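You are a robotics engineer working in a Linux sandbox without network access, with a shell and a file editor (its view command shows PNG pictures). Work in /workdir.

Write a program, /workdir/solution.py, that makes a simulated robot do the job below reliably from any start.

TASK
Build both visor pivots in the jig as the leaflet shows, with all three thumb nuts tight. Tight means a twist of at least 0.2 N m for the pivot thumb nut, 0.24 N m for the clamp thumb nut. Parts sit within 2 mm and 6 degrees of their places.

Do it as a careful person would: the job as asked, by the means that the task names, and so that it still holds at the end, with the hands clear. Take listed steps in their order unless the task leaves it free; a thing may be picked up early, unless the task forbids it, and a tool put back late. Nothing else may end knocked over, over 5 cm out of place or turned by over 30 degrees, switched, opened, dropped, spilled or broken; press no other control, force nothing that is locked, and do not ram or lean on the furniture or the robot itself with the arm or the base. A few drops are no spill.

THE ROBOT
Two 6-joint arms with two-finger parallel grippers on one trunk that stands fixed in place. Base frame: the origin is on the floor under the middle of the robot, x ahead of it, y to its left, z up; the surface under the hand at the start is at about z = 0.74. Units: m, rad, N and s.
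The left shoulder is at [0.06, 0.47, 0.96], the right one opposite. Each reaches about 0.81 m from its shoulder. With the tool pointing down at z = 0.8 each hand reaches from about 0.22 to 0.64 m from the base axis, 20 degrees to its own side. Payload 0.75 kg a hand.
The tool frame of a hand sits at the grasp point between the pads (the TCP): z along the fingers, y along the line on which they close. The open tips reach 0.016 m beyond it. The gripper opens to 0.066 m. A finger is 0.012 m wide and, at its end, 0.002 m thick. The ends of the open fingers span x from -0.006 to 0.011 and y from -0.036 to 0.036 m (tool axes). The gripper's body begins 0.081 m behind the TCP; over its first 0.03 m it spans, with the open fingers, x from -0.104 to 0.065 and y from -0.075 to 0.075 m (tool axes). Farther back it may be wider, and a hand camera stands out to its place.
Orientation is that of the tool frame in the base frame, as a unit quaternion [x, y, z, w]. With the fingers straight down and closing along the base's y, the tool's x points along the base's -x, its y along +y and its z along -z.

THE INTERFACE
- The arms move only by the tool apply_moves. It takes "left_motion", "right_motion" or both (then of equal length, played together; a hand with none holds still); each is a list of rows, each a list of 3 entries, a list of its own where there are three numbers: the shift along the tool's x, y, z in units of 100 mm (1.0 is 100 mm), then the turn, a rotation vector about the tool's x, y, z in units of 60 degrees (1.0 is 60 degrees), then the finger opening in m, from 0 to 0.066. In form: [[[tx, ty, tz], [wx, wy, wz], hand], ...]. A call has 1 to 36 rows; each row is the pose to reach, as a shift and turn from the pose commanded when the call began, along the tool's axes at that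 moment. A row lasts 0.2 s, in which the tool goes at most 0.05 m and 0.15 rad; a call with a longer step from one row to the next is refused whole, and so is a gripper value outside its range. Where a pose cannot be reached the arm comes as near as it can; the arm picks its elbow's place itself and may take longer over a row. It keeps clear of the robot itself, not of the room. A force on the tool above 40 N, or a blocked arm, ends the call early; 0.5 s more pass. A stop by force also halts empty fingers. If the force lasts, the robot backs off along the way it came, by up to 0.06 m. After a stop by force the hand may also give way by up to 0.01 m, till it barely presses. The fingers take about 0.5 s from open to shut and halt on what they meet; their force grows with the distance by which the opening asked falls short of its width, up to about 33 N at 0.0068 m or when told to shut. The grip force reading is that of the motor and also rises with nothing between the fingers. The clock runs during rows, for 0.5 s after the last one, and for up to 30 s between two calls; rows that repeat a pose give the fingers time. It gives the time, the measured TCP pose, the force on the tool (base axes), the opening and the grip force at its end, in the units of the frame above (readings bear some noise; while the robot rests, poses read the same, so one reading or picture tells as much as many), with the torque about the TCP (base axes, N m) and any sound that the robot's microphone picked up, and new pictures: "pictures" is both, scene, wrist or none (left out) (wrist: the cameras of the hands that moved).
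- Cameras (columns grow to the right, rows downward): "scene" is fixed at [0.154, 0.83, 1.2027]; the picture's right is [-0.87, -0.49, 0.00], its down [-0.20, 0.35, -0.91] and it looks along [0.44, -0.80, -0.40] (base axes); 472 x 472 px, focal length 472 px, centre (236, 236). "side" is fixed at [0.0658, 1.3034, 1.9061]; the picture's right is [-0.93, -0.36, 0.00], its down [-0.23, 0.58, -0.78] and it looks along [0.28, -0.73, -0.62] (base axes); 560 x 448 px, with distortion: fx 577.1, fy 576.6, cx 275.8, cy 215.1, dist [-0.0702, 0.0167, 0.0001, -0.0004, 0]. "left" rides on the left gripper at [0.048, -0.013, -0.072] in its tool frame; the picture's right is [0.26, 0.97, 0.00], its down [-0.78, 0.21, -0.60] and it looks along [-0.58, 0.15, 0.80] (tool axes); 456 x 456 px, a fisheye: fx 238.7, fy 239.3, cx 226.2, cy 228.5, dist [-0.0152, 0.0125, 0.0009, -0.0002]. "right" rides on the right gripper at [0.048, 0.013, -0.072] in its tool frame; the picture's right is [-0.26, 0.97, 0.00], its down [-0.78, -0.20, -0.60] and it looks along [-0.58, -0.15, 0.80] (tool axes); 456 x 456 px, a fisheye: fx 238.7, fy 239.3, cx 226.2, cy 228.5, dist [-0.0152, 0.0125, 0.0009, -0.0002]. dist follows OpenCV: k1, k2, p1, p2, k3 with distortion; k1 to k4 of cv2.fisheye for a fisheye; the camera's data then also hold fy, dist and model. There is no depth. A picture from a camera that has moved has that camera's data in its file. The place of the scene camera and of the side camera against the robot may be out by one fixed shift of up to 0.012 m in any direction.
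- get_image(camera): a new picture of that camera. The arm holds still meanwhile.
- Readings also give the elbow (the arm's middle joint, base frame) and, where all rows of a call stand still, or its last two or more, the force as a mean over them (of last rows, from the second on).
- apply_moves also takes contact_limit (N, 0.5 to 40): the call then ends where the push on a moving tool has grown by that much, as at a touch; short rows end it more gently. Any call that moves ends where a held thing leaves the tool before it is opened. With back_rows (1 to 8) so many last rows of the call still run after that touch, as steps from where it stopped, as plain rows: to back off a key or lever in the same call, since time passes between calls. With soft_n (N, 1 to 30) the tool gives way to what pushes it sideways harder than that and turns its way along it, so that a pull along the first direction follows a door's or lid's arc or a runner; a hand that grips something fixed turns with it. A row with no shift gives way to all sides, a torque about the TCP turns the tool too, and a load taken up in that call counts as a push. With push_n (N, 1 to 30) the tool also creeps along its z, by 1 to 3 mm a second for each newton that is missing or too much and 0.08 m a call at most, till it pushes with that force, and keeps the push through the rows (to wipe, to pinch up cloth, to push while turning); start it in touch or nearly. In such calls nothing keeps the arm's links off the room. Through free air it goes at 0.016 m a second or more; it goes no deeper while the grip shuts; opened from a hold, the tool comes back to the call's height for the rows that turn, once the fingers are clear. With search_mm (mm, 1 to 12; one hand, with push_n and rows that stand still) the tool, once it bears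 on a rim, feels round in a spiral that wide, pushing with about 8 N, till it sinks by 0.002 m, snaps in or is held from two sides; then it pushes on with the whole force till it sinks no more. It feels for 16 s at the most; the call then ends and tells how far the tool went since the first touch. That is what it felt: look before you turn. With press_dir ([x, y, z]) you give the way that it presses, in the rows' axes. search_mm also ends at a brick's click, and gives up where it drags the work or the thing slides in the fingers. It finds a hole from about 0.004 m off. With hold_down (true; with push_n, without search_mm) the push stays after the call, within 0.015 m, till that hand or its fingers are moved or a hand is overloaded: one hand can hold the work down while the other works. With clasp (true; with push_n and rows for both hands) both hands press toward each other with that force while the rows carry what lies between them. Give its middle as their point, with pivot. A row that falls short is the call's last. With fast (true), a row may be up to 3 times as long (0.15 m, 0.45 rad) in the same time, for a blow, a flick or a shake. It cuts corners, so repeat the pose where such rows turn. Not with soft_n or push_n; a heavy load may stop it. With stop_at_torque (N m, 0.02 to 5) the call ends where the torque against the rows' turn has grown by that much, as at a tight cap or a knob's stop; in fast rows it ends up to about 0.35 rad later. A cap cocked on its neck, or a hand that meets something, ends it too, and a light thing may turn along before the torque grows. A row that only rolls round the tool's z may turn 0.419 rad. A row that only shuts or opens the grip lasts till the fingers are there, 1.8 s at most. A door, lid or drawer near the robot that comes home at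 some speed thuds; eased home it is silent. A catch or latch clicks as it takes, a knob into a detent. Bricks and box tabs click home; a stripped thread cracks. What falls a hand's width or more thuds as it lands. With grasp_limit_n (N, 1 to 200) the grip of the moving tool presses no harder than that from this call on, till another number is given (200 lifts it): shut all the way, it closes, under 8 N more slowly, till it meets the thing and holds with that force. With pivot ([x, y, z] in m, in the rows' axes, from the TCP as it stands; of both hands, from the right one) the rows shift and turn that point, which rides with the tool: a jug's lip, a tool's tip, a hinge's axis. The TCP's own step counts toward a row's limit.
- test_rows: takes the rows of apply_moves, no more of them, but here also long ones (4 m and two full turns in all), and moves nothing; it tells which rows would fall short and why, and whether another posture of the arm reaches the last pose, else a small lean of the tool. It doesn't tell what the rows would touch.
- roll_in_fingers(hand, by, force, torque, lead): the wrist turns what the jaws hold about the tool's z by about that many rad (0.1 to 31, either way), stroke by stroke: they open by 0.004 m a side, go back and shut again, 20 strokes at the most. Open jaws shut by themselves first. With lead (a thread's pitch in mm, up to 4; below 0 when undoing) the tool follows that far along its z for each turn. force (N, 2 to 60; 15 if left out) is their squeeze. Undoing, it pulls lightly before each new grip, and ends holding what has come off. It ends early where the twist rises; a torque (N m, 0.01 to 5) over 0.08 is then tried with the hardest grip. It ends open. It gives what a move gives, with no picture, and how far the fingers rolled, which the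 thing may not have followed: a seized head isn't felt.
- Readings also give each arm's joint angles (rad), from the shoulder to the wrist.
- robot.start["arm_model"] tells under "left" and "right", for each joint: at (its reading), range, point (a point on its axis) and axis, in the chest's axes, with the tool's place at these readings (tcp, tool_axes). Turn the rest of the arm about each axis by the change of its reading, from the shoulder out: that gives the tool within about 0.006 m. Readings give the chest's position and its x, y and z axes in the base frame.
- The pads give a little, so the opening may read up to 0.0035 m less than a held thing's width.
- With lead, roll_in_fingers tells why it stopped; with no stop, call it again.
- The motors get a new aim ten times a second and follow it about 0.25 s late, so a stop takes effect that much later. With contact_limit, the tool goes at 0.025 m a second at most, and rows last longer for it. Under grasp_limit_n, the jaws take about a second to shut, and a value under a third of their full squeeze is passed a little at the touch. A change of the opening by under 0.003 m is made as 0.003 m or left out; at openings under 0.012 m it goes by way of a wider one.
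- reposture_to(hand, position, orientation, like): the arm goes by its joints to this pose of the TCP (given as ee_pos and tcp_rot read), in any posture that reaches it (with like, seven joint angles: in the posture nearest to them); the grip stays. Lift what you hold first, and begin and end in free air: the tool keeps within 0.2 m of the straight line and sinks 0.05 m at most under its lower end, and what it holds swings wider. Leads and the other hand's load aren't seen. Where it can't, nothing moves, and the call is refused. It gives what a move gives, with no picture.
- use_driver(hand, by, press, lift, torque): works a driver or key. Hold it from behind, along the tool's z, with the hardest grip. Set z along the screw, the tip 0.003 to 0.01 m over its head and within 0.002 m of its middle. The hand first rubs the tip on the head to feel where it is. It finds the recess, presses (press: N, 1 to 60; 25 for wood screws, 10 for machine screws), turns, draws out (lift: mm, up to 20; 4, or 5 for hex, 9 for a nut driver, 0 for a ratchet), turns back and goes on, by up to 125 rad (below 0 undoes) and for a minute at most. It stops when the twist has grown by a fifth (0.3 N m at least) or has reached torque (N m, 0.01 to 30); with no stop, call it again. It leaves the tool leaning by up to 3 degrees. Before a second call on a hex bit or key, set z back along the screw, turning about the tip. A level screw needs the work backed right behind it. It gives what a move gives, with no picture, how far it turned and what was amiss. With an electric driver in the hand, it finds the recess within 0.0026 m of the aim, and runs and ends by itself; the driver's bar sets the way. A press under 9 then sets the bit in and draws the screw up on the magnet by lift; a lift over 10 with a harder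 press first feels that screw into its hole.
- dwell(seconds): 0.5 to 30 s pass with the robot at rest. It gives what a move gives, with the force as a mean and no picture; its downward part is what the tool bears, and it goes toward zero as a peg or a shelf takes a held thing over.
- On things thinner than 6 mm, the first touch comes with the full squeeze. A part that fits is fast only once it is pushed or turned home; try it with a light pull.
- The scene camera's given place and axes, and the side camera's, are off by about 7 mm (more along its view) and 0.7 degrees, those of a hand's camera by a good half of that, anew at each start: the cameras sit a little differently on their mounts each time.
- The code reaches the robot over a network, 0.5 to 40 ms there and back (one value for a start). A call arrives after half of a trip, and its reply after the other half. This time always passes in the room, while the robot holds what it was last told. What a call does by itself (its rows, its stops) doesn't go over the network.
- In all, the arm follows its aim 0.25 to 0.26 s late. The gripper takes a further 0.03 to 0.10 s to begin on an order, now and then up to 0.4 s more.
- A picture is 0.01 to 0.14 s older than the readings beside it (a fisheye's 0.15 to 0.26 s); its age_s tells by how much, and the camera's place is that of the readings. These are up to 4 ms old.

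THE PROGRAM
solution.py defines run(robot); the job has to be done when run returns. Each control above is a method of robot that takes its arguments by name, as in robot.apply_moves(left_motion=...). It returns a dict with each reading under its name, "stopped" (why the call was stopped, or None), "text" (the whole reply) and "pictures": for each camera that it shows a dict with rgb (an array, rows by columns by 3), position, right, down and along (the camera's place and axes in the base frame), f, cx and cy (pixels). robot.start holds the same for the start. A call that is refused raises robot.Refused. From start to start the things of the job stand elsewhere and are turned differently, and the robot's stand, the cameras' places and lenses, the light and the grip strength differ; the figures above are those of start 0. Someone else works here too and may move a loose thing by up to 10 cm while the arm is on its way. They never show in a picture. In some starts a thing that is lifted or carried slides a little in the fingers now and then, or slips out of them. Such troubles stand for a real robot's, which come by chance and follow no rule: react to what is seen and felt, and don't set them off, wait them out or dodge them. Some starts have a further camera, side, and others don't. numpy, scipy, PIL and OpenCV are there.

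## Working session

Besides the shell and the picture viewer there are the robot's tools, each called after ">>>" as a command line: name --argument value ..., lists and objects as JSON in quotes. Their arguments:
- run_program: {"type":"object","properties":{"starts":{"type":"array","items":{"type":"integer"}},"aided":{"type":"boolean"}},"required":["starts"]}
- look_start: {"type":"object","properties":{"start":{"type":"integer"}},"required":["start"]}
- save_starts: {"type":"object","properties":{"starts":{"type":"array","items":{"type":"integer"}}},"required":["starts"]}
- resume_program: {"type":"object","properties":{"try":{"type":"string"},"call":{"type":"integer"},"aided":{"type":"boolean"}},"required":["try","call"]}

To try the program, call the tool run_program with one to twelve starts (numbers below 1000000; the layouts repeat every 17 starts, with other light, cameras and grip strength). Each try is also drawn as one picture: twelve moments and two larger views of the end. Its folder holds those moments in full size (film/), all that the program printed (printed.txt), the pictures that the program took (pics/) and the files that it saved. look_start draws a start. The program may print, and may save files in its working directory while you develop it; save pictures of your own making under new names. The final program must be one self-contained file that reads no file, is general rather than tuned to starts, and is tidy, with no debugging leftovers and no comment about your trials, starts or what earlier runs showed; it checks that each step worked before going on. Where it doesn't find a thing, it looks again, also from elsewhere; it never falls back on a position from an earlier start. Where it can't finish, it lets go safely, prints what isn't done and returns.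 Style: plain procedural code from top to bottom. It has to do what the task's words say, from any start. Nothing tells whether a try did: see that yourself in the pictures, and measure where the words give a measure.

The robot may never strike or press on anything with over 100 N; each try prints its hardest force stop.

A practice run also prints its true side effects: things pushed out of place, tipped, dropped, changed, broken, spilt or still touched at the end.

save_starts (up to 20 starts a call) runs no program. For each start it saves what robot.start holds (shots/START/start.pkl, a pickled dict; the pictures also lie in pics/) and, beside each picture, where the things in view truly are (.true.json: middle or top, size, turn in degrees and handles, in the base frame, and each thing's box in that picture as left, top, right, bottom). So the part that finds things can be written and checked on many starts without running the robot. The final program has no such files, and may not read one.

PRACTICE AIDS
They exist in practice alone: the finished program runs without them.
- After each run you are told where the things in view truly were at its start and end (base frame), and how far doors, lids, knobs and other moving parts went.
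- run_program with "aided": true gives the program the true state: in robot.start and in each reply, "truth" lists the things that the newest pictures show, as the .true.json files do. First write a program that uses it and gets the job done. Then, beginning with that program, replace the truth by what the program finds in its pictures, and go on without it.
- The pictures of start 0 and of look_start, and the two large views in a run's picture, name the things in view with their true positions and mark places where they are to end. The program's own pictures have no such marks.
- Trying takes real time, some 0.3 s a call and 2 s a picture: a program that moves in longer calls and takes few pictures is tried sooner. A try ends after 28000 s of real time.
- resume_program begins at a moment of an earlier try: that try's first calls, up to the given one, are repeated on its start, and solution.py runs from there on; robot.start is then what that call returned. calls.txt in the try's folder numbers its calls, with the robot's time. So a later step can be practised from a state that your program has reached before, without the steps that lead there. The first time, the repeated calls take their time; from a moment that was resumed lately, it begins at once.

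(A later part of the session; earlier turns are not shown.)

>>> run_program --starts '[94,95,96,97,99,100,101,102,103,105,106,107]' --aided false

```text
start 94: the program ran to its end; ended at 2051 s after 1052 calls; force stops 0; side effects: none; picture: runs/033_start94/film.png
truly, at the start (base frame, m): pivot jig middle [0.46, 0.118, 0.761], turned -126.0 degrees; back plate middle [0.453, 0.326, 0.766], turned -166.0 degrees; ratchet wheel middle [0.49, 0.521, 0.752], turned 121.0 degrees; pawl middle [0.315, 0.294, 0.752], turned -18.0 degrees; buffer middle [0.304, 0.328, 0.744], turned -81.0 degrees; release catch middle [0.303, 0.442, 0.754], turned -154.0 degrees; pivot cover middle [0.583, 0.403, 0.749], turned -91.0 degrees; back plate middle [0.345, -0.116, 0.766], turned 156.0 degrees; ratchet wheel middle [0.383, -0.217, 0.752], turned 156.0 degrees; pawl middle [0.465, -0.237, 0.752], turned 46.0 degrees; buffer middle [0.476, -0.34, 0.744], turned 121.0 degrees; release catch middle [0.298, -0.208, 0.748], turned 89.0 degrees; pivot cover middle [0.534, -0.135, 0.752], turned 90.0 degrees; pivot thumb nut middle [0.311, 0.37, 0.752], turned 122.0 degrees; pivot thumb nut middle [0.537, -0.222, 0.753], turned -17.0 degrees; clamp thumb nut middle [0.433, -0.344, 0.748], turned 104.0 degrees
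truly, at the end (base frame, m): pivot jig middle [0.46, 0.118, 0.761], turned -126.0 degrees; back plate middle [0.496, 0.169, 0.778], turned 54.0 degrees; ratchet wheel middle [0.491, 0.162, 0.772], turned -19.0 degrees; pawl middle [0.422, 0.037, 0.772], turned -128.0 degrees; release catch middle [0.386, 0.043, 0.775], turned -125.0 degrees; pivot cover middle [0.418, 0.06, 0.781], turned -125.0 degrees; back plate middle [0.423, 0.068, 0.778], turned -126.0 degrees; ratchet wheel middle [0.428, 0.074, 0.772], turned 93.0 degrees; pawl middle [0.498, 0.199, 0.772], turned 53.0 degrees; buffer middle [0.411, 0.047, 0.772], turned 145.0 degrees; release catch middle [0.533, 0.193, 0.775], turned 54.0 degrees; pivot cover middle [0.502, 0.177, 0.781], turned 54.0 degrees; pivot thumb nut middle [0.491, 0.162, 0.79], turned 98.0 degrees; pivot thumb nut middle [0.428, 0.074, 0.79], turned -20.0 degrees; clamp thumb nut middle [0.46, 0.118, 0.775], turned -34.0 degrees; grey parts board middle [0.44, 0.405, 0.744], turned -90.0 degrees
Mishap: the nut is not where it seemed to be
Both pivots are built and all three nuts are tight.

start 95: the program ran to its end; ended at 3226 s after 1723 calls; force stops 0; side effects: none; picture: runs/033_start95/film.png
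truly, at the start (base frame, m): pivot jig middle [0.42, 0.074, 0.761], turned 176.0 degrees; back plate middle [0.342, 0.511, 0.766], turned -54.0 degrees; ratchet wheel middle [0.589, 0.46, 0.744], turned 20.0 degrees; pawl middle [0.334, 0.324, 0.746], turned 167.0 degrees; buffer middle [0.358, 0.37, 0.752], turned 128.0 degrees; release catch middle [0.457, 0.582, 0.756], turned -132.0 degrees; pivot cover middle [0.479, 0.328, 0.75], turned -145.0 degrees; back plate middle [0.386, -0.082, 0.766], turned 84.0 degrees; ratchet wheel middle [0.449, -0.077, 0.752], turned -91.0 degrees; pawl middle [0.376, -0.195, 0.752], turned 101.0 degrees; buffer middle [0.543, -0.272, 0.752], turned 2.0 degrees; release catch middle [0.309, -0.293, 0.752], turned 47.0 degrees; pivot cover middle [0.557, -0.191, 0.752], turned -159.0 degrees; pivot thumb nut middle [0.57, 0.562, 0.745], turned -154.0 degrees; pivot thumb nut middle [0.312, -0.19, 0.751], turned 168.0 degrees; clamp thumb nut middle [0.557, -0.025, 0.753], turned -101.0 degrees
truly, at the end (base frame, m): pivot jig middle [0.388, 0.132, 0.761], turned 174.0 degrees; back plate middle [0.327, 0.139, 0.778], turned 173.0 degrees; ratchet wheel middle [0.335, 0.138, 0.772], turned 11.0 degrees; pawl middle [0.477, 0.138, 0.772], turned -8.0 degrees; buffer middle [0.303, 0.14, 0.772], turned 50.0 degrees; release catch middle [0.489, 0.104, 0.775], turned -7.0 degrees; pivot cover middle [0.459, 0.124, 0.781], turned -7.0 degrees; back plate middle [0.45, 0.125, 0.778], turned -7.0 degrees; ratchet wheel middle [0.442, 0.126, 0.772], turned -53.0 degrees; pawl middle [0.299, 0.128, 0.772], turned 179.0 degrees; release catch middle [0.287, 0.16, 0.775], turned 174.0 degrees; pivot cover middle [0.317, 0.14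, 0.781], turned 173.0 degrees; pivot thumb nut middle [0.335, 0.138, 0.791], turned 124.0 degrees; pivot thumb nut middle [0.442, 0.126, 0.79], turned -65.0 degrees; clamp thumb nut middle [0.388, 0.132, 0.775], turned 152.0 degrees; grey parts board middle [0.424, 0.46, 0.744], turned -90.0 degrees
Mishap: the pawl is not where it seemed to be
Mishap: the cover has tipped in the fingers
Both pivots are built and all three nuts are tight.

start 96: the program ran to its end; ended at 2418 s after 1242 calls; force stops 0; side effects: none; picture: runs/033_start96/film.png
truly, at the start (base frame, m): pivot jig middle [0.513, 0.084, 0.761], turned -163.0 degrees; back plate middle [0.381, 0.355, 0.766], turned -106.0 degrees; ratchet wheel middle [0.611, 0.544, 0.752], turned -41.0 degrees; pawl middle [0.341, 0.504, 0.744], turned 92.0 degrees; buffer middle [0.528, 0.526, 0.752], turned 96.0 degrees; release catch middle [0.489, 0.401, 0.756], turned 30.0 degrees; pivot cover middle [0.596, 0.45, 0.752], turned 168.0 degrees; back plate middle [0.379, -0.083, 0.766], turned -126.0 degrees; ratchet wheel middle [0.474, -0.073, 0.752], turned -124.0 degrees; pawl middle [0.469, -0.168, 0.752], turned 166.0 degrees; buffer middle [0.538, -0.028, 0.744], turned -79.0 degrees; release catch middle [0.376, -0.222, 0.756], turned 115.0 degrees; pivot cover middle [0.562, -0.106, 0.752], turned -91.0 degrees; pivot thumb nut middle [0.522, 0.574, 0.753], turned 86.0 degrees; pivot thumb nut middle [0.563, -0.196, 0.753], turned -89.0 degrees; clamp thumb nut middle [0.528, -0.257, 0.756], turned -106.0 degrees
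truly, at the end (base frame, m): pivot jig middle [0.432, 0.194, 0.761], turned -178.0 degrees; back plate middle [0.494, 0.196, 0.778], turned 1.0 degrees; ratchet wheel middle [0.485, 0.196, 0.772], turned -41.0 degrees; pawl middle [0.344, 0.176, 0.772], turned 180.0 degrees; buffer middle [0.517, 0.198, 0.772], turned 8.0 degrees; release catch middle [0.328, 0.208, 0.775], turned -179.0 degrees; pivot cover middle [0.36, 0.193, 0.781], turned -179.0 degrees; back plate middle [0.37, 0.192, 0.778], turned -179.0 degrees; ratchet wheel middle [0.378, 0.193, 0.772], turned -34.0 degrees; pawl middle [0.519, 0.212, 0.772], turned 0.0 degrees; buffer middle [0.346, 0.19, 0.772], turned 180.0 degrees; release catch middle [0.536, 0.181, 0.775], turned 2.0 degrees; pivot cover middle [0.503, 0.196, 0.781], turned 1.0 degrees; pivot thumb nut middle [0.486, 0.196, 0.79], turned 16.0 degrees; pivot thumb nut middle [0.378, 0.193, 0.79], turned 48.0 degrees; clamp thumb nut middle [0.432, 0.194, 0.775], turned -42.0 degrees
Mishap: the clamp is not where it seemed to be
Both pivots are built and all three nuts are tight.

start 97: the program ran to its end; ended at 3131 s after 1755 calls; force stops 0; side effects: none; picture: runs/033_start97/film.png
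truly, at the start (base frame, m): pivot jig middle [0.428, -0.132, 0.761], turned 175.0 degrees; back plate middle [0.349, 0.137, 0.766], turned 175.0 degrees; ratchet wheel middle [0.296, 0.205, 0.744], turned 10.0 degrees; pawl middle [0.547, 0.388, 0.744], turned 151.0 degrees; buffer middle [0.29, 0.252, 0.744], turned -89.0 degrees; release catch middle [0.46, 0.265, 0.756], turned 85.0 degrees; pivot cover middle [0.511, 0.298, 0.752], turned -91.0 degrees; back plate middle [0.318, -0.301, 0.766], turned 139.0 degrees; ratchet wheel middle [0.42, -0.289, 0.752], turned -92.0 degrees; pawl middle [0.313, -0.391, 0.752], turned 5.0 degrees; buffer middle [0.319, -0.216, 0.744], turned -165.0 degrees; release catch middle [0.415, -0.44, 0.756], turned -5.0 degrees; pivot cover middle [0.537, -0.319, 0.752], turned -94.0 degrees; pivot thumb nut middle [0.411, 0.316, 0.753], turned 37.0 degrees; pivot thumb nut middle [0.419, -0.378, 0.753], turned -46.0 degrees; clamp thumb nut middle [0.32, -0.464, 0.756], turned 38.0 degrees
truly, at the end (base frame, m): pivot jig middle [0.426, -0.134, 0.761], turned 175.0 degrees; back plate middle [0.488, -0.139, 0.778], turned -6.0 degrees; ratchet wheel middle [0.48, -0.138, 0.772], turned -56.0 degrees; pawl middle [0.337, -0.141, 0.772], turned 176.0 degrees; buffer middle [0.511, -0.139, 0.772], turned -64.0 degrees; release catch middle [0.324, -0.109, 0.775], turned 175.0 degrees; pivot cover middle [0.354, -0.128, 0.781], turned 174.0 degrees; back plate middle [0.364, -0.128, 0.778], turned 174.0 degrees; ratchet wheel middle [0.372, -0.129, 0.772], turned -128.0 degrees; pawl middle [0.515, -0.125, 0.772], turned -8.0 degrees; buffer middle [0.34, -0.128, 0.772], turned -114.0 degrees; release catch middle [0.528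, -0.159, 0.775], turned -5.0 degrees; pivot cover middle [0.497, -0.14, 0.781], turned -5.0 degrees; pivot thumb nut middle [0.48, -0.138, 0.79], turned -7.0 degrees; pivot thumb nut middle [0.372, -0.129, 0.79], turned -36.0 degrees; clamp thumb nut middle [0.426, -0.134, 0.775], turned 30.0 degrees
Mishap: the pawl is not where it seemed to be
Both pivots are built and all three nuts are tight.

start 99: the program ran to its end; ended at 2014 s after 1039 calls; force stops 0; side effects: none; picture: runs/033_start99/film.png
truly, at the start (base frame, m): pivot jig middle [0.473, 0.122, 0.761], turned 119.0 degrees; back plate middle [0.356, 0.385, 0.766], turned -135.0 degrees; ratchet wheel middle [0.427, 0.505, 0.752], turned -177.0 degrees; pawl middle [0.586, 0.517, 0.744], turned 3.0 degrees; buffer middle [0.414, 0.603, 0.744], turned 157.0 degrees; release catch middle [0.487, 0.322, 0.748], turned -174.0 degrees; pivot cover middle [0.52, 0.405, 0.752], turned 88.0 degrees; back plate middle [0.397, -0.161, 0.766], turned -166.0 degrees; ratchet wheel middle [0.423, -0.083, 0.752], turned -91.0 degrees; pawl middle [0.566, -0.192, 0.744], turned -87.0 degrees; buffer middle [0.519, -0.241, 0.752], turned 87.0 degrees; release catch middle [0.304, -0.251, 0.756], turned 37.0 degrees; pivot cover middle [0.497, -0.109, 0.752], turned -93.0 degrees; pivot thumb nut middle [0.587, 0.468, 0.745], turned -147.0 degrees; pivot thumb nut middle [0.496, -0.199, 0.753], turned -91.0 degrees; clamp thumb nut middle [0.475, -0.287, 0.753], turned -65.0 degrees
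truly, at the end (base frame, m): pivot jig middle [0.41, 0.172, 0.761], turned 120.0 degrees; back plate middle [0.378, 0.226, 0.778], turned 120.0 degrees; ratchet wheel middle [0.382, 0.219, 0.772], turned 123.0 degrees; pawl middle [0.468, 0.105, 0.772], turned -62.0 degrees; buffer middle [0.365, 0.246, 0.772], turned 173.0 degrees; release catch middle [0.447, 0.075, 0.775], turned -59.0 degrees; pivot cover middle [0.445, 0.11, 0.781], turned -60.0 degrees; back plate middle [0.44, 0.119, 0.778], turned -60.0 degrees; ratchet wheel middle [0.436, 0.126, 0.772], turned 0.0 degrees; pawl middle [0.352, 0.241, 0.772], turned 119.0 degrees; buffer middle [0.454, 0.099, 0.772], turned 176.0 degrees; release catch middle [0.372, 0.27, 0.775], turned 120.0 degrees; pivot cover middle [0.374, 0.235, 0.781], turned 119.0 degrees; pivot thumb nut middle [0.382, 0.219, 0.79], turned 138.0 degrees; pivot thumb nut middle [0.436, 0.126, 0.79], turned -139.0 degrees; clamp thumb nut middle [0.41, 0.172, 0.775], turned 94.0 degrees
Mishap: the plate slipped out of the fingers
Both pivots are built and all three nuts are tight.

start 100: the program ran to its end; ended at 2992 s after 1610 calls; force stops 0; side effects: none; picture: runs/033_start100/film.png
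truly, at the start (base frame, m): pivot jig middle [0.484, 0.027, 0.761], turned 5.0 degrees; back plate middle [0.432, 0.376, 0.766], turned -46.0 degrees; ratchet wheel middle [0.58, 0.421, 0.744], turned 58.0 degrees; pawl middle [0.392, 0.283, 0.752], turned -136.0 degrees; buffer middle [0.428, 0.216, 0.744], turned 70.0 degrees; release catch middle [0.311, 0.483, 0.756], turned 135.0 degrees; pivot cover middle [0.505, 0.244, 0.75], turned -167.0 degrees; back plate middle [0.327, -0.204, 0.766], turned -102.0 degrees; ratchet wheel middle [0.449, -0.176, 0.752], turned -105.0 degrees; pawl middle [0.395, -0.272, 0.752], turned -18.0 degrees; buffer middle [0.331, -0.386, 0.744], turned 28.0 degrees; release catch middle [0.409, -0.397, 0.748], turned 78.0 degrees; pivot cover middle [0.534, -0.191, 0.752], turned -12.0 degrees; pivot thumb nut middle [0.367, 0.463, 0.753], turned -173.0 degrees; pivot thumb nut middle [0.523, -0.298, 0.753], turned 41.0 degrees; clamp thumb nut middle [0.508, -0.375, 0.756], turned -15.0 degrees
truly, at the end (base frame, m): pivot jig middle [0.397, 0.124, 0.761], turned -2.0 degrees; back plate middle [0.459, 0.122, 0.778], turned -2.0 degrees; ratchet wheel middle [0.451, 0.122, 0.772], turned 44.0 degrees; pawl middle [0.309, 0.111, 0.772], turned -180.0 degrees; buffer middle [0.483, 0.123, 0.772], turned 14.0 degrees; release catch middle [0.294, 0.143, 0.775], turned 178.0 degrees; pivot cover middle [0.326, 0.126, 0.781], turned 178.0 degrees; back plate middle [0.335, 0.126, 0.778], turned 178.0 degrees; ratchet wheel middle [0.344, 0.126, 0.772], turned 14.0 degrees; pawl middle [0.485, 0.137, 0.772], turned -2.0 degrees; release catch middle [0.5, 0.104, 0.775], turned -2.0 degrees; pivot cover middle [0.468, 0.122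, 0.781], turned -3.0 degrees; pivot thumb nut middle [0.451, 0.122, 0.79], turned 124.0 degrees; pivot thumb nut middle [0.344, 0.126, 0.79], turned 31.0 degrees; clamp thumb nut middle [0.397, 0.124, 0.775], turned 57.0 degrees; grey parts board middle [0.395, 0.37, 0.744], turned -89.0 degrees
Mishap: the plate slipped out of the fingers
Both pivots are built and all three nuts are tight.

start 101: the program ran to its end; ended at 1641 s after 853 calls; force stops 0; side effects: none; picture: runs/033_start101/film.png
truly, at the start (base frame, m): pivot jig middle [0.46, 0.05, 0.761], turned -90.0 degrees; back plate middle [0.34, 0.279, 0.766], turned -103.0 degrees; ratchet wheel middle [0.485, 0.471, 0.752], turned 36.0 degrees; pawl middle [0.42, 0.28, 0.752], turned -65.0 degrees; buffer middle [0.432, 0.216, 0.744], turned 36.0 degrees; release catch middle [0.342, 0.465, 0.756], turned -102.0 degrees; pivot cover middle [0.542, 0.315, 0.752], turned 60.0 degrees; back plate middle [0.333, -0.175, 0.766], turned 122.0 degrees; ratchet wheel middle [0.445, -0.18, 0.752], turned -90.0 degrees; pawl middle [0.365, -0.27, 0.752], turned -89.0 degrees; buffer middle [0.477, -0.387, 0.744], turned 29.0 degrees; release catch middle [0.367, -0.33, 0.756], turned 0.0 degrees; pivot cover middle [0.571, -0.3, 0.751], turned -79.0 degrees; pivot thumb nut middle [0.462, 0.374, 0.753], turned 96.0 degrees; pivot thumb nut middle [0.401, -0.284, 0.753], turned 177.0 degrees; clamp thumb nut middle [0.32, -0.387, 0.752], turned -19.0 degrees
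truly, at the end (base frame, m): pivot jig middle [0.403, 0.027, 0.761], turned -90.0 degrees; back plate middle [0.403, 0.089, 0.778], turned 90.0 degrees; ratchet wheel middle [0.403, 0.081, 0.772], turned -44.0 degrees; pawl middle [0.387, 0.115, 0.772], turned 88.0 degrees; buffer middle [0.401, 0.113, 0.772], turned 137.0 degrees; release catch middle [0.419, 0.131, 0.775], turned 90.0 degrees; pivot cover middle [0.403, 0.099, 0.781], turned 90.0 degrees; back plate middle [0.403, -0.035, 0.778], turned -90.0 degrees; ratchet wheel middle [0.403, -0.028, 0.772], turned -29.0 degrees; pawl middle [0.419, -0.061, 0.772], turned -91.0 degrees; buffer middle [0.405, -0.059, 0.772], turned 10.0 degrees; release catch middle [0.387, -0.077, 0.775], turned -89.0 degrees; pivot cover middle [0.403, -0.045, 0.781], turned -90.0 degrees; pivot thumb nut middle [0.403, 0.081, 0.79], turned 48.0 degrees; pivot thumb nut middle [0.403, -0.027, 0.79], turned 176.0 degrees; clamp thumb nut middle [0.403, 0.027, 0.775], turned -58.0 degrees
Mishap: the buffer does not go down on its pin
Mishap: the buffer is not where it seemed to be
Both pivots are built and all three nuts are tight.

start 102: the program ran to its end; ended at 3222 s after 1753 calls; force stops 1, the hardest at 40 N; side effects: none; picture: runs/033_start102/film.png
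truly, at the start (base frame, m): pivot jig middle [0.505, -0.012, 0.761], turned -24.0 degrees; back plate middle [0.421, 0.226, 0.766], turned 151.0 degrees; ratchet wheel middle [0.538, 0.171, 0.749], turned 94.0 degrees; pawl middle [0.606, 0.204, 0.752], turned -171.0 degrees; buffer middle [0.353, 0.33, 0.744], turned -162.0 degrees; release catch middle [0.475, 0.405, 0.756], turned -106.0 degrees; pivot cover middle [0.591, 0.415, 0.752], turned 154.0 degrees; back plate middle [0.415, -0.255, 0.766], turned -88.0 degrees; ratchet wheel middle [0.508, -0.212, 0.752], turned 160.0 degrees; pawl middle [0.623, -0.327, 0.75], turned -1.0 degrees; buffer middle [0.428, -0.169, 0.744], turned 65.0 degrees; release catch middle [0.342, -0.415, 0.748], turned 85.0 degrees; pivot cover middle [0.601, -0.22, 0.752], turned -154.0 degrees; pivot thumb nut middle [0.574, 0.302, 0.753], turned 87.0 degrees; pivot thumb nut middle [0.541, -0.316, 0.753], turned 155.0 degrees; clamp thumb nut middle [0.453, -0.396, 0.756], turned -89.0 degrees
truly, at the end (base frame, m): pivot jig middle [0.387, -0.03, 0.761], turned -61.0 degrees; back plate middle [0.357, 0.025, 0.778], turned 118.0 degrees; ratchet wheel middle [0.361, 0.017, 0.772], turned 78.0 degrees; pawl middle [0.332, 0.041, 0.772], turned 126.0 degrees; release catch middle [0.351, 0.069, 0.775], turned 119.0 degrees; pivot cover middle [0.353, 0.034, 0.781], turned 119.0 degrees; back plate middle [0.417, -0.084, 0.778], turned -61.0 degrees; ratchet wheel middle [0.414, -0.077, 0.772], turned -109.0 degrees; pawl middle [0.444, -0.099, 0.772], turned -61.0 degrees; buffer middle [0.431, -0.104, 0.772], turned 72.0 degrees; release catch middle [0.424, -0.128, 0.775], turned -60.0 degrees; pivot cover middle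 [0.422, -0.093, 0.781], turned -61.0 degrees; pivot thumb nut middle [0.361, 0.018, 0.791], turned 17.0 degrees; pivot thumb nut middle [0.414, -0.077, 0.79], turned 153.0 degrees; clamp thumb nut middle [0.387, -0.03, 0.775], turned -119.0 degrees; cream parts board middle [0.49, -0.306, 0.744], turned -90.0 degrees
Mishap: the plate is not where it seemed to be
Both pivots are built and all three nuts are tight.

start 103: the program ran to its end; ended at 2069 s after 1111 calls; force stops 0; side effects: none; picture: runs/033_start103/film.png
truly, at the start (base frame, m): pivot jig middle [0.476, -0.048, 0.761], turned 134.0 degrees; back plate middle [0.371, 0.209, 0.766], turned 89.0 degrees; ratchet wheel middle [0.295, 0.154, 0.744], turned 95.0 degrees; pawl middle [0.455, 0.374, 0.752], turned -73.0 degrees; buffer middle [0.293, 0.338, 0.744], turned 39.0 degrees; release catch middle [0.496, 0.191, 0.756], turned 96.0 degrees; pivot cover middle [0.586, 0.359, 0.75], turned -83.0 degrees; back plate middle [0.354, -0.375, 0.766], turned 42.0 degrees; ratchet wheel middle [0.325, -0.274, 0.752], turned -3.0 degrees; pawl middle [0.441, -0.355, 0.752], turned -95.0 degrees; buffer middle [0.552, -0.422, 0.752], turned -33.0 degrees; release catch middle [0.304, -0.215, 0.748], turned -103.0 degrees; pivot cover middle [0.515, -0.304, 0.752], turned -93.0 degrees; pivot thumb nut middle [0.583, 0.125, 0.745], turned 44.0 degrees; pivot thumb nut middle [0.374, -0.289, 0.753], turned -162.0 degrees; clamp thumb nut middle [0.471, -0.426, 0.756], turned 46.0 degrees
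truly, at the end (base frame, m): pivot jig middle [0.418, -0.059, 0.761], turned 129.0 degrees; back plate middle [0.378, -0.011, 0.778], turned 130.0 degrees; ratchet wheel middle [0.451, -0.101, 0.772], turned 174.0 degrees; pawl middle [0.349, -0.001, 0.772], turned 127.0 degrees; release catch middle [0.364, 0.032, 0.775], turned 129.0 degrees; pivot cover middle [0.372, -0.003, 0.781], turned 129.0 degrees; back plate middle [0.456, -0.107, 0.778], turned -51.0 degrees; ratchet wheel middle [0.384, -0.017, 0.772], turned 97.0 degrees; pawl middle [0.486, -0.117, 0.772], turned -55.0 degrees; buffer middle [0.473, -0.124, 0.772], turned 9.0 degrees; release catch middle [0.471, -0.149, 0.775], turned -51.0 degrees; pivot cover middle [0.463, -0.115, 0.781], turned -51.0 degrees; pivot thumb nut middle [0.451, -0.101, 0.79], turned 5.0 degrees; pivot thumb nut middle [0.384, -0.017, 0.79], turned -166.0 degrees; clamp thumb nut middle [0.418, -0.059, 0.775], turned 166.0 degrees; cream parts board middle [0.435, -0.353, 0.744], turned -91.0 degrees
Both pivots are built and all three nuts are tight.

start 105: the program ran to its end; ended at 1631 s after 899 calls; force stops 0; side effects: none; picture: runs/033_start105/film.png
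truly, at the start (base frame, m): pivot jig middle [0.546, -0.005, 0.761], turned 0.0 degrees; back plate middle [0.349, 0.329, 0.766], turned 98.0 degrees; ratchet wheel middle [0.428, 0.265, 0.752], turned 92.0 degrees; pawl middle [0.331, 0.456, 0.752], turned 121.0 degrees; buffer middle [0.465, 0.459, 0.752], turned 54.0 degrees; release catch middle [0.403, 0.465, 0.755], turned 32.0 degrees; pivot cover middle [0.539, 0.284, 0.752], turned 56.0 degrees; back plate middle [0.338, -0.173, 0.766], turned 142.0 degrees; ratchet wheel middle [0.495, -0.186, 0.752], turned -99.0 degrees; pawl middle [0.578, -0.287, 0.749], turned 66.0 degrees; buffer middle [0.419, -0.326, 0.752], turned -177.0 degrees; release catch middle [0.3, -0.378, 0.748], turned 123.0 degrees; pivot cover middle [0.489, -0.286, 0.752], turned 43.0 degrees; pivot thumb nut middle [0.435, 0.222, 0.753], turned -5.0 degrees; pivot thumb nut middle [0.383, -0.287, 0.753], turned 174.0 degrees; clamp thumb nut middle [0.485, -0.127, 0.753], turned -16.0 degrees
truly, at the end (base frame, m): pivot jig middle [0.411, 0.138, 0.761], turned -5.0 degrees; back plate middle [0.473, 0.132, 0.778], turned -5.0 degrees; ratchet wheel middle [0.465, 0.133, 0.772], turned 117.0 degrees; pawl middle [0.322, 0.129, 0.772], turned 173.0 degrees; buffer middle [0.497, 0.132, 0.772], turned -40.0 degrees; release catch middle [0.309, 0.162, 0.775], turned 175.0 degrees; pivot cover middle [0.339, 0.145, 0.781], turned 176.0 degrees; back plate middle [0.349, 0.143, 0.778], turned 175.0 degrees; ratchet wheel middle [0.357, 0.143, 0.772], turned -44.0 degrees; pawl middle [0.5, 0.146, 0.772], turned -6.0 degrees; release catch middle [0.513, 0.113, 0.775], turned -6.0 degrees; pivot cover middle [0.483, 0.132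, 0.781], turned -5.0 degrees; pivot thumb nut middle [0.465, 0.133, 0.79], turned -59.0 degrees; pivot thumb nut middle [0.357, 0.143, 0.79], turned 176.0 degrees; clamp thumb nut middle [0.411, 0.138, 0.775], turned -95.0 degrees; grey parts board middle [0.422, 0.346, 0.744], turned -88.0 degrees
Both pivots are built and all three nuts are tight.

start 106: the program ran to its end; ended at 1587 s after 861 calls; force stops 3, the hardest at 40 N; side effects: none; picture: runs/033_start106/film.png
truly, at the start (base frame, m): pivot jig middle [0.507, 0.035, 0.761], turned -13.0 degrees; back plate middle [0.425, 0.263, 0.766], turned 90.0 degrees; ratchet wheel middle [0.505, 0.213, 0.752], turned 88.0 degrees; pawl middle [0.607, 0.313, 0.752], turned 130.0 degrees; buffer middle [0.417, 0.4, 0.752], turned 76.0 degrees; release catch middle [0.367, 0.364, 0.753], turned -126.0 degrees; pivot cover middle [0.616, 0.176, 0.751], turned 69.0 degrees; back plate middle [0.36, -0.275, 0.766], turned 113.0 degrees; ratchet wheel middle [0.499, -0.31, 0.752], turned 157.0 degrees; pawl middle [0.433, -0.212, 0.752], turned -5.0 degrees; buffer middle [0.408, -0.436, 0.744], turned 69.0 degrees; release catch middle [0.474, -0.411, 0.756], turned 175.0 degrees; pivot cover middle [0.565, -0.23, 0.752], turned -85.0 degrees; pivot thumb nut middle [0.543, 0.381, 0.753], turned -74.0 degrees; pivot thumb nut middle [0.446, -0.31, 0.753], turned -172.0 degrees; clamp thumb nut middle [0.55, -0.39, 0.756], turned -87.0 degrees
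truly, at the end (base frame, m): pivot jig middle [0.407, -0.04, 0.761], turned -58.0 degrees; back plate middle [0.374, 0.013, 0.778], turned 122.0 degrees; ratchet wheel middle [0.379, 0.006, 0.772], turned 59.0 degrees; pawl middle [0.348, 0.027, 0.772], turned 125.0 degrees; buffer middle [0.36, 0.032, 0.772], turned 126.0 degrees; release catch middle [0.366, 0.057, 0.775], turned 122.0 degrees; pivot cover middle [0.37, 0.022, 0.781], turned 122.0 degrees; back plate middle [0.439, -0.093, 0.778], turned -59.0 degrees; ratchet wheel middle [0.435, -0.086, 0.772], turned -97.0 degrees; pawl middle [0.467, -0.106, 0.772], turned -60.0 degrees; release catch middle [0.447, -0.137, 0.775], turned -59.0 degrees; pivot cover middle [0.444, -0.102, 0.781], turned -58.0 degrees; pivot thumb nut middle [0.379, 0.006, 0.79], turned -154.0 degrees; pivot thumb nut middle [0.435, -0.086, 0.79], turned -167.0 degrees; clamp thumb nut middle [0.407, -0.04, 0.775], turned -83.0 degrees; grey parts board middle [0.501, 0.311, 0.744], turned -92.0 degrees
Both pivots are built and all three nuts are tight.

start 107: the program ran to its end; ended at 2385 s after 1284 calls; force stops 0; side effects: none; picture: runs/033_start107/film.png
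truly, at the start (base frame, m): pivot jig middle [0.531, -0.032, 0.761], turned -84.0 degrees; back plate middle [0.325, 0.203, 0.766], turned -144.0 degrees; ratchet wheel middle [0.494, 0.369, 0.752], turned 128.0 degrees; pawl middle [0.421, 0.235, 0.752], turned 109.0 degrees; buffer middle [0.322, 0.328, 0.752], turned 171.0 degrees; release catch middle [0.498, 0.285, 0.756], turned 74.0 degrees; pivot cover middle [0.549, 0.168, 0.752], turned -139.0 degrees; back plate middle [0.365, -0.305, 0.766], turned -88.0 degrees; ratchet wheel middle [0.445, -0.28, 0.752], turned -90.0 degrees; pawl middle [0.561, -0.392, 0.752], turned -54.0 degrees; buffer middle [0.3, -0.391, 0.744], turned -99.0 degrees; release catch middle [0.389, -0.484, 0.753], turned -19.0 degrees; pivot cover middle [0.52, -0.305, 0.752], turned -92.0 degrees; pivot thumb nut middle [0.353, 0.388, 0.745], turned -111.0 degrees; pivot thumb nut middle [0.382, -0.394, 0.753], turned 99.0 degrees; clamp thumb nut middle [0.304, -0.295, 0.753], turned 9.0 degrees
truly, at the end (base frame, m): pivot jig middle [0.383, -0.024, 0.761], turned -102.0 degrees; back plate middle [0.396, 0.037, 0.778], turned 78.0 degrees; ratchet wheel middle [0.394, 0.029, 0.772], turned -98.0 degrees; pawl middle [0.385, 0.065, 0.772], turned 76.0 degrees; buffer middle [0.399, 0.06, 0.772], turned -164.0 degrees; release catch middle [0.42, 0.074, 0.775], turned 78.0 degrees; pivot cover middle [0.398, 0.047, 0.781], turned 79.0 degrees; back plate middle [0.37, -0.085, 0.778], turned -103.0 degrees; ratchet wheel middle [0.372, -0.077, 0.772], turned -42.0 degrees; pawl middle [0.38, -0.113, 0.772], turned -105.0 degrees; buffer middle [0.367, -0.108, 0.772], turned -126.0 degrees; release catch middle [0.345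, -0.122, 0.775], turned -102.0 degrees; pivot cover middle [0.368, -0.094, 0.781], turned -102.0 degrees; pivot thumb nut middle [0.394, 0.029, 0.79], turned -153.0 degrees; pivot thumb nut middle [0.372, -0.077, 0.79], turned 77.0 degrees; clamp thumb nut middle [0.383, -0.024, 0.775], turned -11.0 degrees
Both pivots are built and all three nuts are tight.
```

```bash
cd /workdir && sed -n 1,420p src/g_work.py
```

```text
# ---------------------------------------------------------------- the jig and what goes on it

# For each part: its place on the back plate (plate and clamp nut: on the jig), the direction from which the pads
# close on it there (None: any), and the pins that it meets on its way down, each as the part's height over its
# place when it meets the pin, the place of the hole along the part, and how freely the arm may shake then.
PLACES = dict(plate=((54, 0, DECK), 0, [(6.0, 0, 1)]),
              clamp=((0, 0, 27), None, [(15.5, 0, 1)]),
              pawl=((47, 16, 8, -0.04), 0, [(8.0, 0, 1)]),
              buffer=((32, 2, 8), np.pi / 2, [(8.0, 0, 1)]),
              catch=((30, -16, 8), 0, [(8.0, 10, 1)]),
              wheel=((0, 0, 8), 0, [(29.0, 0, 1), (9.5, 0, 0.8)]),
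              cover=((0, 0, 18), 0, [(19.0, 0, 1), (6.0, 56, 0.5)]),
              nut=((0, 0, 26), None, [(11.0, 0, 1)]))
TWISTS = dict(clamp=0.24, nut=0.2)       # N m, at least
SIGHT_ERRORS = dict(plate=0.8, cover=0.5, wheel=0.3)      # so much too near the camera these parts seem in the hand
STEPS = [(kind, side) for kind, sides in zip(PLACES, [(0, 1), (0,)] + [(1, 0), (0, 1)] * 3) for side in sides]


def place_of(kind, side):
    """A part's pose on the jig."""
    under = np.eye(4) if kind in ('plate', 'clamp') else shift(*PLACES['plate'][0])
    return turn(z=side * np.pi) @ under @ flat(*PLACES[kind][0])


def is_built(kind, side):
    return any(other == kind and (T[0, 3] < 0) == side for other, T in state['built'])


def steps_left():
    return [job for job in STEPS if not is_built(*job)]


def fitting_point(kind, side):
    return apply(place_of(kind, side), [GRIPS[kind][0], 0, 0])


def fitters(kind, side):
    """The hands that reach a part's place from straight above."""
    point = apply(state['things']['jig'], fitting_point(kind, side))
    return [hand for hand in HANDS if norm((point - arms[hand]['shoulder'])[:2]) < REACH - 17]


def see_work(view, radius=14):
    """Fits the jig, with what is built on it, to a view; the pivot under the hand counts most.
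    Tells whether it was there."""
    hold, jig = arms[view['hand']]['holds'], state['things']['jig']
    others = [(hold['kind'], view_tool(view) @ hold['pose'])] if hold else []
    under = (inv(jig) @ view_tool(view))[0, 3]
    SHAPES['work'] = joined([('jig', np.eye(4), 0.3 if len(state['built']) > 1 else 1)] + [
        (kind, T, 0.3 if kind == 'clamp' else 1 if T[0, 3] * under > -1000 else 0.05) for kind, T in state['built']])
    jig, spread = flat(*jig[:2, 3], TABLE, yaw_of(jig)), [5, 5, 2, 0.01, 0.01, 0.05]
    starts = [jig @ turn(z=a) for a in np.arange(-(radius // 10), radius // 10 + 1) * 0.02]
    start = slide('work', starts, view, radius, others, blur=1 + radius / 20)[0][1]
    starts = [jig] + [start @ shift(*d) for d in ((0, 0), (2.5, 0), (-2.5, 0), (0, 2), (0, -2))]
    result = max((fit('work', T, [view], spread, others, reaches=(3, 2)) for T in starts), key=lambda r: r['score'])
    level = flat(*result['pose'][:2, 3], TABLE, yaw_of(result['pose']))
    result = fit('work', result['pose'], [view], spread, others, level, reaches=(2, 1.5, 1.5))
    note('   work', unstep(inv(state['things']['jig']) @ result['pose']) * [1, 1, 1, 1e3, 1e3, 1e3],  #D
         round(result['score'], 2), round(result['seen'], 2))  #D
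    if result['score'] > 0.35:
        state['things']['jig'] = result['pose']
    return result['score'] > 0.35


def overview(hand, x, y, lean):
    arms[hand]['opening'] = OPEN
    return look_from(hand, within_reach(hand, shift(x, y, 915) @ turn(y=-lean) @ DOWN))


def find_jig(views):
    """Finds the jig again in views from high up, wherever it has been pushed, and then from close by."""
    before = state['things']['jig']
    yaws = yaw_of(before) + np.radians(np.arange(-87, 88, 3))
    for jig in (best_place('jig', fixture_map(views), yaws, -0.7, before[:2, 3], 160), before):
        state['things']['jig'], middle = jig, apply(jig, [0, 0, DECK])
        hand = views[-1]['hand']
        view = look_from(hand, viewpoint(hand, middle, 110, 0, 0))
        keep('drawn', view)  #D
        note('jig at', show(jig))  #D
        if see_work(view, 30):
            return
    raise Trouble('the jig is not to be found')


# ---------------------------------------------------------------- bringing the jig within reach

# The jig's moves are planned on a grid of stands, each a place on the table (x + iy) and a yaw.
STAND_STEP = np.array([6.0, 6.0, 0.3])
STAND_GRID = (57, 81, 9)
OWN_STAND = (46, 40, 4)
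PUSHED_AT, SWINGS_ABOUT = 105.0, -70.0       # along the jig


def as_complex(points):
    return points[..., 0] + 1j * points[..., 1]


def look_up(image, places):
    return image[tuple(cells_of(np.c_[places.real, places.imag]).T)]


def cost_of_stands(at, yaw, spare):
    """How awkward the work would be with the jig standing so; endless where some place on it is out of reach."""
    points = at + np.exp(1j * yaw) * as_complex(np.array([[fitting_point(*job)] for job in STEPS]))
    left, right = (abs(points - as_complex(arms[hand]['shoulder'])) + spare for hand in HANDS)
    from_right = np.array([(side != (np.sin(yaw) < 0)) | (kind == 'clamp') for kind, side in STEPS])
    passed_over = (np.where(from_right, right, left) > REACH - 15).sum(0)
    inside = at.real - 130 * abs(np.cos(yaw)) - 50 * abs(np.sin(yaw)) - state['front'] - spare
    in_reach = (np.minimum(left, right).max(0) < REACH - 19) & (points.real.min(0) > TRUNK + 46 + spare)
    return np.where(in_reach & (inside > -10), 25 * passed_over + 4 * (4 - inside).clip(0), np.inf)


def tolls_of(at, yaw, own):
    """What it costs to pass through each stand: little over the bare table, much where loose parts lie."""
    plan, covered = floor_plan('jig'), np.zeros((2, len(at)))
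    plan[:cells_of(np.array([state['front'] - 15, 0]))[0]] = 8
    for angle in np.unique(yaw):
        outline = apply(turn(z=angle), np.c_[box(-133, 133, -53, 53), np.zeros(4)])[:, 1::-1] / CELL + 60
        under = cv2.fillConvexPoly(np.zeros((121, 121), np.float32), np.round(outline).astype(np.int32), 1)
        for row, height in zip(covered, (8, TAKEN)):
            row[yaw == angle] = look_up(cv2.filter2D(np.float32(plan == height), -1, under), at[yaw == angle])
    barred, parts = covered
    return np.where(barred < barred[own] + 0.5, 180 * (parts > 0.5) + 6 * (barred > 0.5), np.inf)


def moves_from(at, yaw, own):
    """Each pull and push: what it is from the jig's own stand, and for all stands where it leads and what it costs.
    An arm is strong enough for these only near the line to its shoulder."""
    def index(places, yaws):
        steps = np.c_[places.real - at[0].real, places.imag - at[0].imag, yaws - yaw[0]] / STAND_STEP
        return np.ravel_multi_index(tuple(steps.round().astype(int).T), STAND_GRID, 'clip').astype(np.int32)

    toll, crowded = tolls_of(at, yaw, own), cv2.dilate(floor_plan('jig'), np.ones((15, 15))) > 0
    for hand, way, slant in product(HANDS, (1, -1), (0, 0.24, -0.24)):
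        line = as_complex(arms[hand]['shoulder']) - at
        along, cost = way * line / abs(line) * np.exp(1j * slant), 90.0
        for length in range(6, 181, 6):
            to, far = index(at + along * length, yaw), np.maximum(abs(line), abs(line - along * length))
            cost = cost + toll[to] + 3.5 - way + 5 * abs(slant) + np.where(far < REACH + 105, far > REACH + 40, np.inf)
            if length == 18 or length > 18 and length % 12 == 0:
                d = along[own] * length
                yield (pull_jig, hand, np.array([d.real, d.imag, 0])), to, np.float32(cost)
    for hand, end, sense in product(HANDS, (1, -1), (1, -1)):
        pivot, lever = at + SWINGS_ABOUT * end * np.exp(1j * yaw), end * (PUSHED_AT - SWINGS_ABOUT - 65j * sense)
        cost = np.where(look_up(crowded, pivot + lever * np.exp(1j * yaw)), np.inf, 150)
        for angle in sense * STAND_STEP[2] * np.arange(4):
            heading = np.exp(1j * (yaw + angle))
            to = index(pivot - SWINGS_ABOUT * end * heading, yaw + angle)
            line = pivot + lever * heading - as_complex(arms[hand]['shoulder'])
            across, beyond = abs(np.cos(np.angle(line / heading))), (abs(line) - REACH + 14).clip(0)
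            cost = cost + np.where((across < 0.8) & (beyond < 100), 15 * across + beyond / 5 + 4 * toll[to], np.inf)
            if angle:
                yield (push_jig, hand, end, angle), to, np.float32(cost)


def next_move():
    """The first move on the cheapest way to a good stand, as an action and its arguments; None if the jig has one."""
    jig, own = state['things']['jig'], np.ravel_multi_index(OWN_STAND, STAND_GRID)
    steps = (np.indices(STAND_GRID).reshape(3, -1).T - OWN_STAND) * STAND_STEP
    at, yaw = as_complex(jig[:2, 3] + steps[:, :2]), yaw_of(jig) + steps[:, 2]
    moves, value = list(moves_from(at, yaw, own)), np.float32(cost_of_stands(at, yaw, 10 * steps.any(1)))
    stay = value[own]
    for _ in range(5):
        for _, to, cost in moves:
            value = np.minimum(value, cost + value[to])
    note('plan', value[own], stay, show(jig), 'front', state['front'])  #D
    if value[own] == np.inf:
        raise Trouble('there is no room to bring the jig within reach')
    return min(moves, key=lambda m: m[2][own] + value[m[1][own]])[0] if value[own] < stay else None


def swung(end, angle):
    """The jig's pose when a push from the side at one end (1 or -1) has swung it by this angle."""
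    return state['things']['jig'] @ shift(SWINGS_ABOUT * end) @ turn(z=angle) @ shift(-SWINGS_ABOUT * end)


def push_path(hand, end, angle):
    """The poses with which shut fingers come up to the jig's side, swing it and leave it."""
    toward = np.sign(end * angle)
    for way, face in ((1, 11), (-1, 5)):
        touch = flat(PUSHED_AT * end, -toward * (50 + face), 6 + TIP, -way * toward * np.pi / 2) @ DOWN
        stages = [(0, 12)] + [(k, 0) for k in np.linspace(0, 1.05, 7)] + [(1.05, 14)]
        path = [within_reach(hand, swung(end, angle * k) @ touch @ shift(-way * back), REACH - 14) for k, back in stages]
        if all(reachable(hand, T, REACH) for T in path):
            return path
    raise Trouble('the %s hand cannot swing the jig' % hand)


def look_at_jig(hand, goal):
    view = look_from(hand, goal)
    keep('stud', view)  #D
    if not see_work(view, 25):
        raise Trouble('the jig is not where it was')


def push_jig(hand, end, angle):
    """Swings the jig by pushing one end of it aside."""
    use(hand)
    arms[hand]['opening'] = OPEN
    look_at_jig(hand, raised(hand, push_path(hand, end, angle)[0], TABLE + 80))
    set_fingers(hand, 0, grasp_limit_n=200)
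    path = push_path(hand, end, angle)
    note('push', hand, end, angle, show(path[0] @ DOWN), show(path[-2] @ DOWN))  #D
    if not settle_at(hand, path[0], 2.5):
        return
    move(hand, path[1], pace=8)
    move(hand, *path[2:-1], pace=6, force=13 * unit((path[1] - path[0])[:3, 3]) + [0, 0, 3])
    note('   pushed', pose_gap(path[-2], tool(hand))[:3], np.array(state['reply'][hand + '_ft_force']))  #D
    move(hand, shift(*(path[-1] - path[-2])[:2, 3], 4) @ tool(hand))
    draw_back(hand)
    state['things']['jig'] = swung(end, angle)


def pull_jig(hand, d):
    """Takes the jig by its middle stud, or the nut on it, with one pad behind it, and slides it by d."""
    use(hand)
    stud = apply(state['things']['jig'], [0, 0, 32])
    out = unit((stud - arms[hand]['shoulder']) * [1, 1, 0])
    line = d * np.sign(d @ out)
    for lean in np.arange(0, 1.0, 0.04):
        G = turn(z=np.arctan2(line[1], line[0])) @ turn(y=-lean) @ turn(z=np.pi / 2) @ DOWN @ shift(-4, 0, 5 - TIP)
        if all(reachable(hand, shift(*stud + d * k) @ G, REACH - 12) for k in (0, 1)):
            break
    arms[hand]['opening'] = opening = 28 + 20 * (len(state['built']) > 2)
    look_at_jig(hand, shift(*stud) @ G @ shift(z=-45))
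    stud = apply(state['things']['jig'], [0, 0, 30 + 5 * lean + (5 + 8 * lean) * bool(state['built'])])
    note('pull', hand, stud, d, lean)  #D
    if not settle_at(hand, shift(*stud) @ G, 2.5):
        return
    set_fingers(hand, 0, grasp_limit_n=200)
    start = tool(hand)
    for _ in range(5):
        if gap_of(hand) < 3 or move(hand, shift(*d) @ start, pace=4, rest=1, force=15 * unit(d) + [0, 0, 9]):
            break
    bear(hand, [tool(hand)], None)
    note('   pulled', (tool(hand) - start)[:3, 3], gap_of(hand))  #D
    state['things']['jig'] = shift(*(tool(hand) - start)[:2, 3]) @ state['things']['jig']
    let_go(hand, opening)


def place_jig():
    """Pulls and swings the jig till the hands reach all places on it from straight above."""
    for _ in range(10):
        best = next_move()
        if best is None:
            return
        action, hand, *arguments = best
        action(hand, *arguments)
        x, y = state['things']['jig'][:2, 3]
        find_jig([overview(hand, x - 30 - 40 * k, y + 50 * k, 0) for k in (-1, 1)])
    if not all(fitters(*job) for job in STEPS):
        raise Trouble('the jig does not come within reach')


# ---------------------------------------------------------------- fitting parts

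def plan_fitting(part, side, pose):
    """A grip with which a hand can both take a part that lies flat at this pose and fit it.
    Gives (hand, grip, opening, the grip's direction on the jig), or None."""
    kind, things, found = part['kind'], standing(part), []
    closing = PLACES[kind][1]
    for hand in fitters(kind, side):
        for spin in spins(kind):
            G = grip_on(kind, spin)
            opening, gap = free_opening(pose @ G, GRIPS[kind][2], things)
            if gap < 2 or not reachable(hand, pose @ G):
                continue
            ways = spins(kind)[::3] if closing is None else [closing, closing + np.pi]
            for way in ways if SHAPES[kind].get('round') else [spin]:
                end = state['things']['jig'] @ place_of(kind, side) @ grip_on(kind, way)
                if reachable(hand, end, REACH - 6):
                    cost = sum(abs(posture(hand, T)[5]) for T in (pose @ G, end)) - gap * 4
                    found.append((cost, hand, G, opening, way))
    return min(found, key=lambda c: c[0])[1:] if found else None


def aim(hand, kind, side, way, offset):
    """The tool's pose that holds the part at this offset from its place."""
    held = arms[hand]['holds']['pose']
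    goal = state['things']['jig'] @ place_of(kind, side) @ offset
    if SHAPES[kind].get('round'):
        goal = goal @ turn(z=way - yaw_of(inv(held) @ DOWN))
    return goal @ inv(held)


def error_of(hand, kind, side):
    """The held part's pose to its place."""
    return inv(state['things']['jig'] @ place_of(kind, side)) @ tool(hand) @ arms[hand]['holds']['pose']


def see_both(hand):
    """Finds the held part and the work in a picture."""
    view, hold = take_view(hand), arms[hand]['holds']
    found = in_hand(hand, view, 2) > 0.35, see_work(view)
    keep('over', view, kind=hold['kind'], held=hold['pose'], jig=state['things']['jig'], built=list(state['built']))  #D
    if not all(found):
        raise Trouble('the %s is not where it should be' % ('jig' if found[0] else hold['kind']))
    if tilt_of(DOWN @ hold['pose']) > 0.25:
        raise Trouble('the %s has tipped in the fingers' % hold['kind'])


def caught(hand):
    """Nudges the held part sideways and back. Tells whether a stud has kept it from following."""
    bear(hand, [tool(hand)], None)
    q, before = command_of(hand), tool(hand)[:2, 3]
    aside = q + np.eye(6)[0] * 8 / norm(before - arms[hand]['shoulder'][:2])
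    play(hand, [(q + aside) / 2, aside, aside])
    moved = norm(tool(hand)[:2, 3] - before)
    note('     nudge', round(moved, 1), np.array(state['reply'][hand + '_ft_force']))  #D
    play(hand, [q, q])
    return moved < 3.5


def find_pin(hand, kind, side, way, level, hole, vigour):
    """Sets the held part down on a pin, each time where the hole is then most likely to meet it, till it sinks.
    A hole far along the part is met by swinging the part about the pin that it is on already."""
    def miss():
        return apply(error_of(hand, kind, side), [hole, 0, 0]) - [hole, 0, level]

    def borne():
        return push_of(hand) > 5.5

    line, swings = np.arange(-3.6, 3.61, 0.2), hole > 30
    spots, untried, stops = np.stack(np.meshgrid(line * (not swings), line), -1), np.ones((len(line),) * 2), []
    eye = inv(state['things']['jig'] @ place_of(kind, side)) @ tool(hand) @ arms[hand]['mount']
    toward, aside = np.moveaxis(spots @ turn(z=np.arctan2(eye[1, 3], eye[0, 3]))[:2, :2], -1, 0)
    arms[hand]['landings'], sunk = 1, -2.2 if kind == 'nut' else -3.3
    for _ in range(6 if swings else 13):
        # A picture is least sure along its line of sight; the height at which the part stops shows that error.
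        likely = 0 if swings else SIGHT_ERRORS.get(kind, 0) + 0.45 * np.clip(np.median(stops or [0]), -3, 3)
        chance = np.exp(-((toward - likely) / 1.2) ** 2 - (aside / 0.65) ** 2) + 0.04 * np.exp(-norm(spots / 2.5) ** 2)
        x, y = spots.reshape(-1, 2)[cv2.GaussianBlur(chance * untried, (0, 0), 2.5).argmax()]
        goal = aim(hand, kind, side, way, flat(0, 0, level, y / hole) if swings else shift(x, y, level))
        tolerance = 1.5 if level > 25 else 0.6 + 0.6 * swings
        poise(hand, goal, 3, vigour, tolerance, apply(arms[hand]['holds']['pose'], [hole, 0, 0]))
        sink(hand, max(2, miss()[2] + 4.3))
        note('     sunk', miss(), 'Fz', state['reply'][hand + '_ft_force'][2])  #D
        if miss()[2] > -3.3 and (miss()[2] < -1 or push_of(hand) < 4.7):
            sink(hand, 3)
        if swings and miss()[2] > sunk:
            sweep = np.array([2, 3, 4, 4, 2, 0, -2, -3, -4, -4, -2, 0, 0]) / 100
            play(hand, [command_of(hand) + np.eye(6)[5] * angle for angle in sweep])
            note('     swept', miss(), 'Fz', push_of(hand))  #D
        see_both(hand)
        if -4.5 < miss()[2] < -1.5 and (miss()[2] < sunk) == borne() and (kind not in TWISTS or not borne()):
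            sink(hand, 3)
            see_both(hand)
        note('   peck', level, np.array([x, y]), miss(), unstep(error_of(hand, kind, side))[3:] * 1e3,  #D
             'F', np.array(state['reply'][hand + '_ft_force']), arms[hand]['landing'] * 1e3)  #D
        untried *= 1 - 0.85 * np.exp(-(norm(spots - miss()[:2] * [not swings, 1]) / 0.8) ** 4)
        stops = (stops + [miss()[2]])[:3]
        if miss()[2] < sunk and (caught(hand) if kind in TWISTS else miss()[2] < -4.5 or not borne()):
            return
    raise Trouble('the %s does not go onto its pin' % kind)


def fit_part(hand, kind, side, way):
    """Carries the held part to its place and pushes it home, or as far as its thread. Gives its height then."""
    pins = PLACES[kind][2]
    travel(hand, aim(hand, kind, side, way, shift(z=pins[0][0] + 11)))
    renew_command(hand)
    see_both(hand)
    note('   hover', unstep(error_of(hand, kind, side)) * [1, 1, 1, 1e3, 1e3, 1e3])  #D
    for k, pin in enumerate(pins):
        if k:
            press_down(hand, error_of(hand, kind, side)[2, 3] - pin[0] - 4, 0)
        find_pin(hand, kind, side, way, *pin)
    press_down(hand, error_of(hand, kind, side)[2, 3] - 5 * (kind in TWISTS), 3)
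    note('   home', unstep(error_of(hand, kind, side)) * [1, 1, 1, 1e3, 1e3, 1e3],  #D
         'F', np.array(state['reply'][hand + '_ft_force']))  #D
    *aside, height = error_of(hand, kind, side)[:3, 3]
    if norm(aside) > 3.2 or (height > pins[0][0] - 1.7 if kind in TWISTS else height > 3.2 and push_of(hand) > 9):
        raise Trouble('the %s does not go down on its pin' % kind)
    bear(hand, [tool(hand)], None)
    arms[hand]['holds'] = None
    return height


def on_its_pin(kind, side, view, height=0.0):
    """Fits a part that should sit this high over its place. Gives its pose to the place, or None."""
    jig = state['things']['jig']
    place, others = jig @ place_of(kind, side), [(other, jig @ T) for other, T in state['built']]
    spread = [0.4, 0.4, 3, 0.02, 0.02, 0.001 if SHAPES[kind].get('round') else 0.1]
    starts = [place @ flat(0, 0, height + z, yaw) for z in (0, 2.5, -2 if height else 6)
              for yaw in ((0, 0.1, -0.1, 0.2, 0.33) if kind == 'pawl' else (0,))]
    others = [other for other in others if norm(other[1][:3, 3] - place[:3, 3]) > 1]
    view = in_colour(kind, view)
    result = max((fit_in_colour(kind, T, [view], spread, others=others) for T in starts), key=lambda r: r['score'])
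    keep('placed', view, kind=kind, pose=result['pose'], jig=jig, built=list(state['built']))  #D
    note('   placed', kind, unstep(inv(place) @ result['pose']) * [1, 1, 1, 1e3, 1e3, 1e3], round(result['score'], 2))  #D
    return inv(place) @ result['pose'] if result['score'] > (0.55 if kind in ('pawl', 'buffer') else 0.44) else None


def sits(kind, seen):
    """Whether a part, as seen on its pin, is all the way down. A picture tells the height of a small one less well."""
    return seen is not None and seen[2, 3] < (2.5 if SHAPES[kind]['size'] > 25 else 5)


def tighten(hand, twist):
    """Turns a nut on with the hardest grip till the wrist's give shows this twist. Gives the most that it showed."""
    arm, most = arms[hand], 0.0
    renew_command(hand)
    set_fingers(hand, 0, grasp_limit_n=200)
    gap = gap_of(hand)
    for k in range(16):
        angle = arm['sense'] * command_of(hand)[5] + 0.05
        if roll(hand, angle)['stopped'] or gap_of(hand) < gap - 1.5:
            break
        felt = WRIST_STIFFNESS * (angle - arm['sense'] * read_joints(hand)[5])
        note('     twist', round(angle, 2), round(felt, 2), state['reply'][hand + '_torque'][2], round(gap_of(hand), 1))  #D
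        most = max(most, felt)
        if most >= twist or k > 3 and most < 0.15:
            break
    return most


def over_stud(hand, kind, side, height):
    """The tool's pose, turned as it is now, with its axis on a stud and the pads at a nut of this height."""
```

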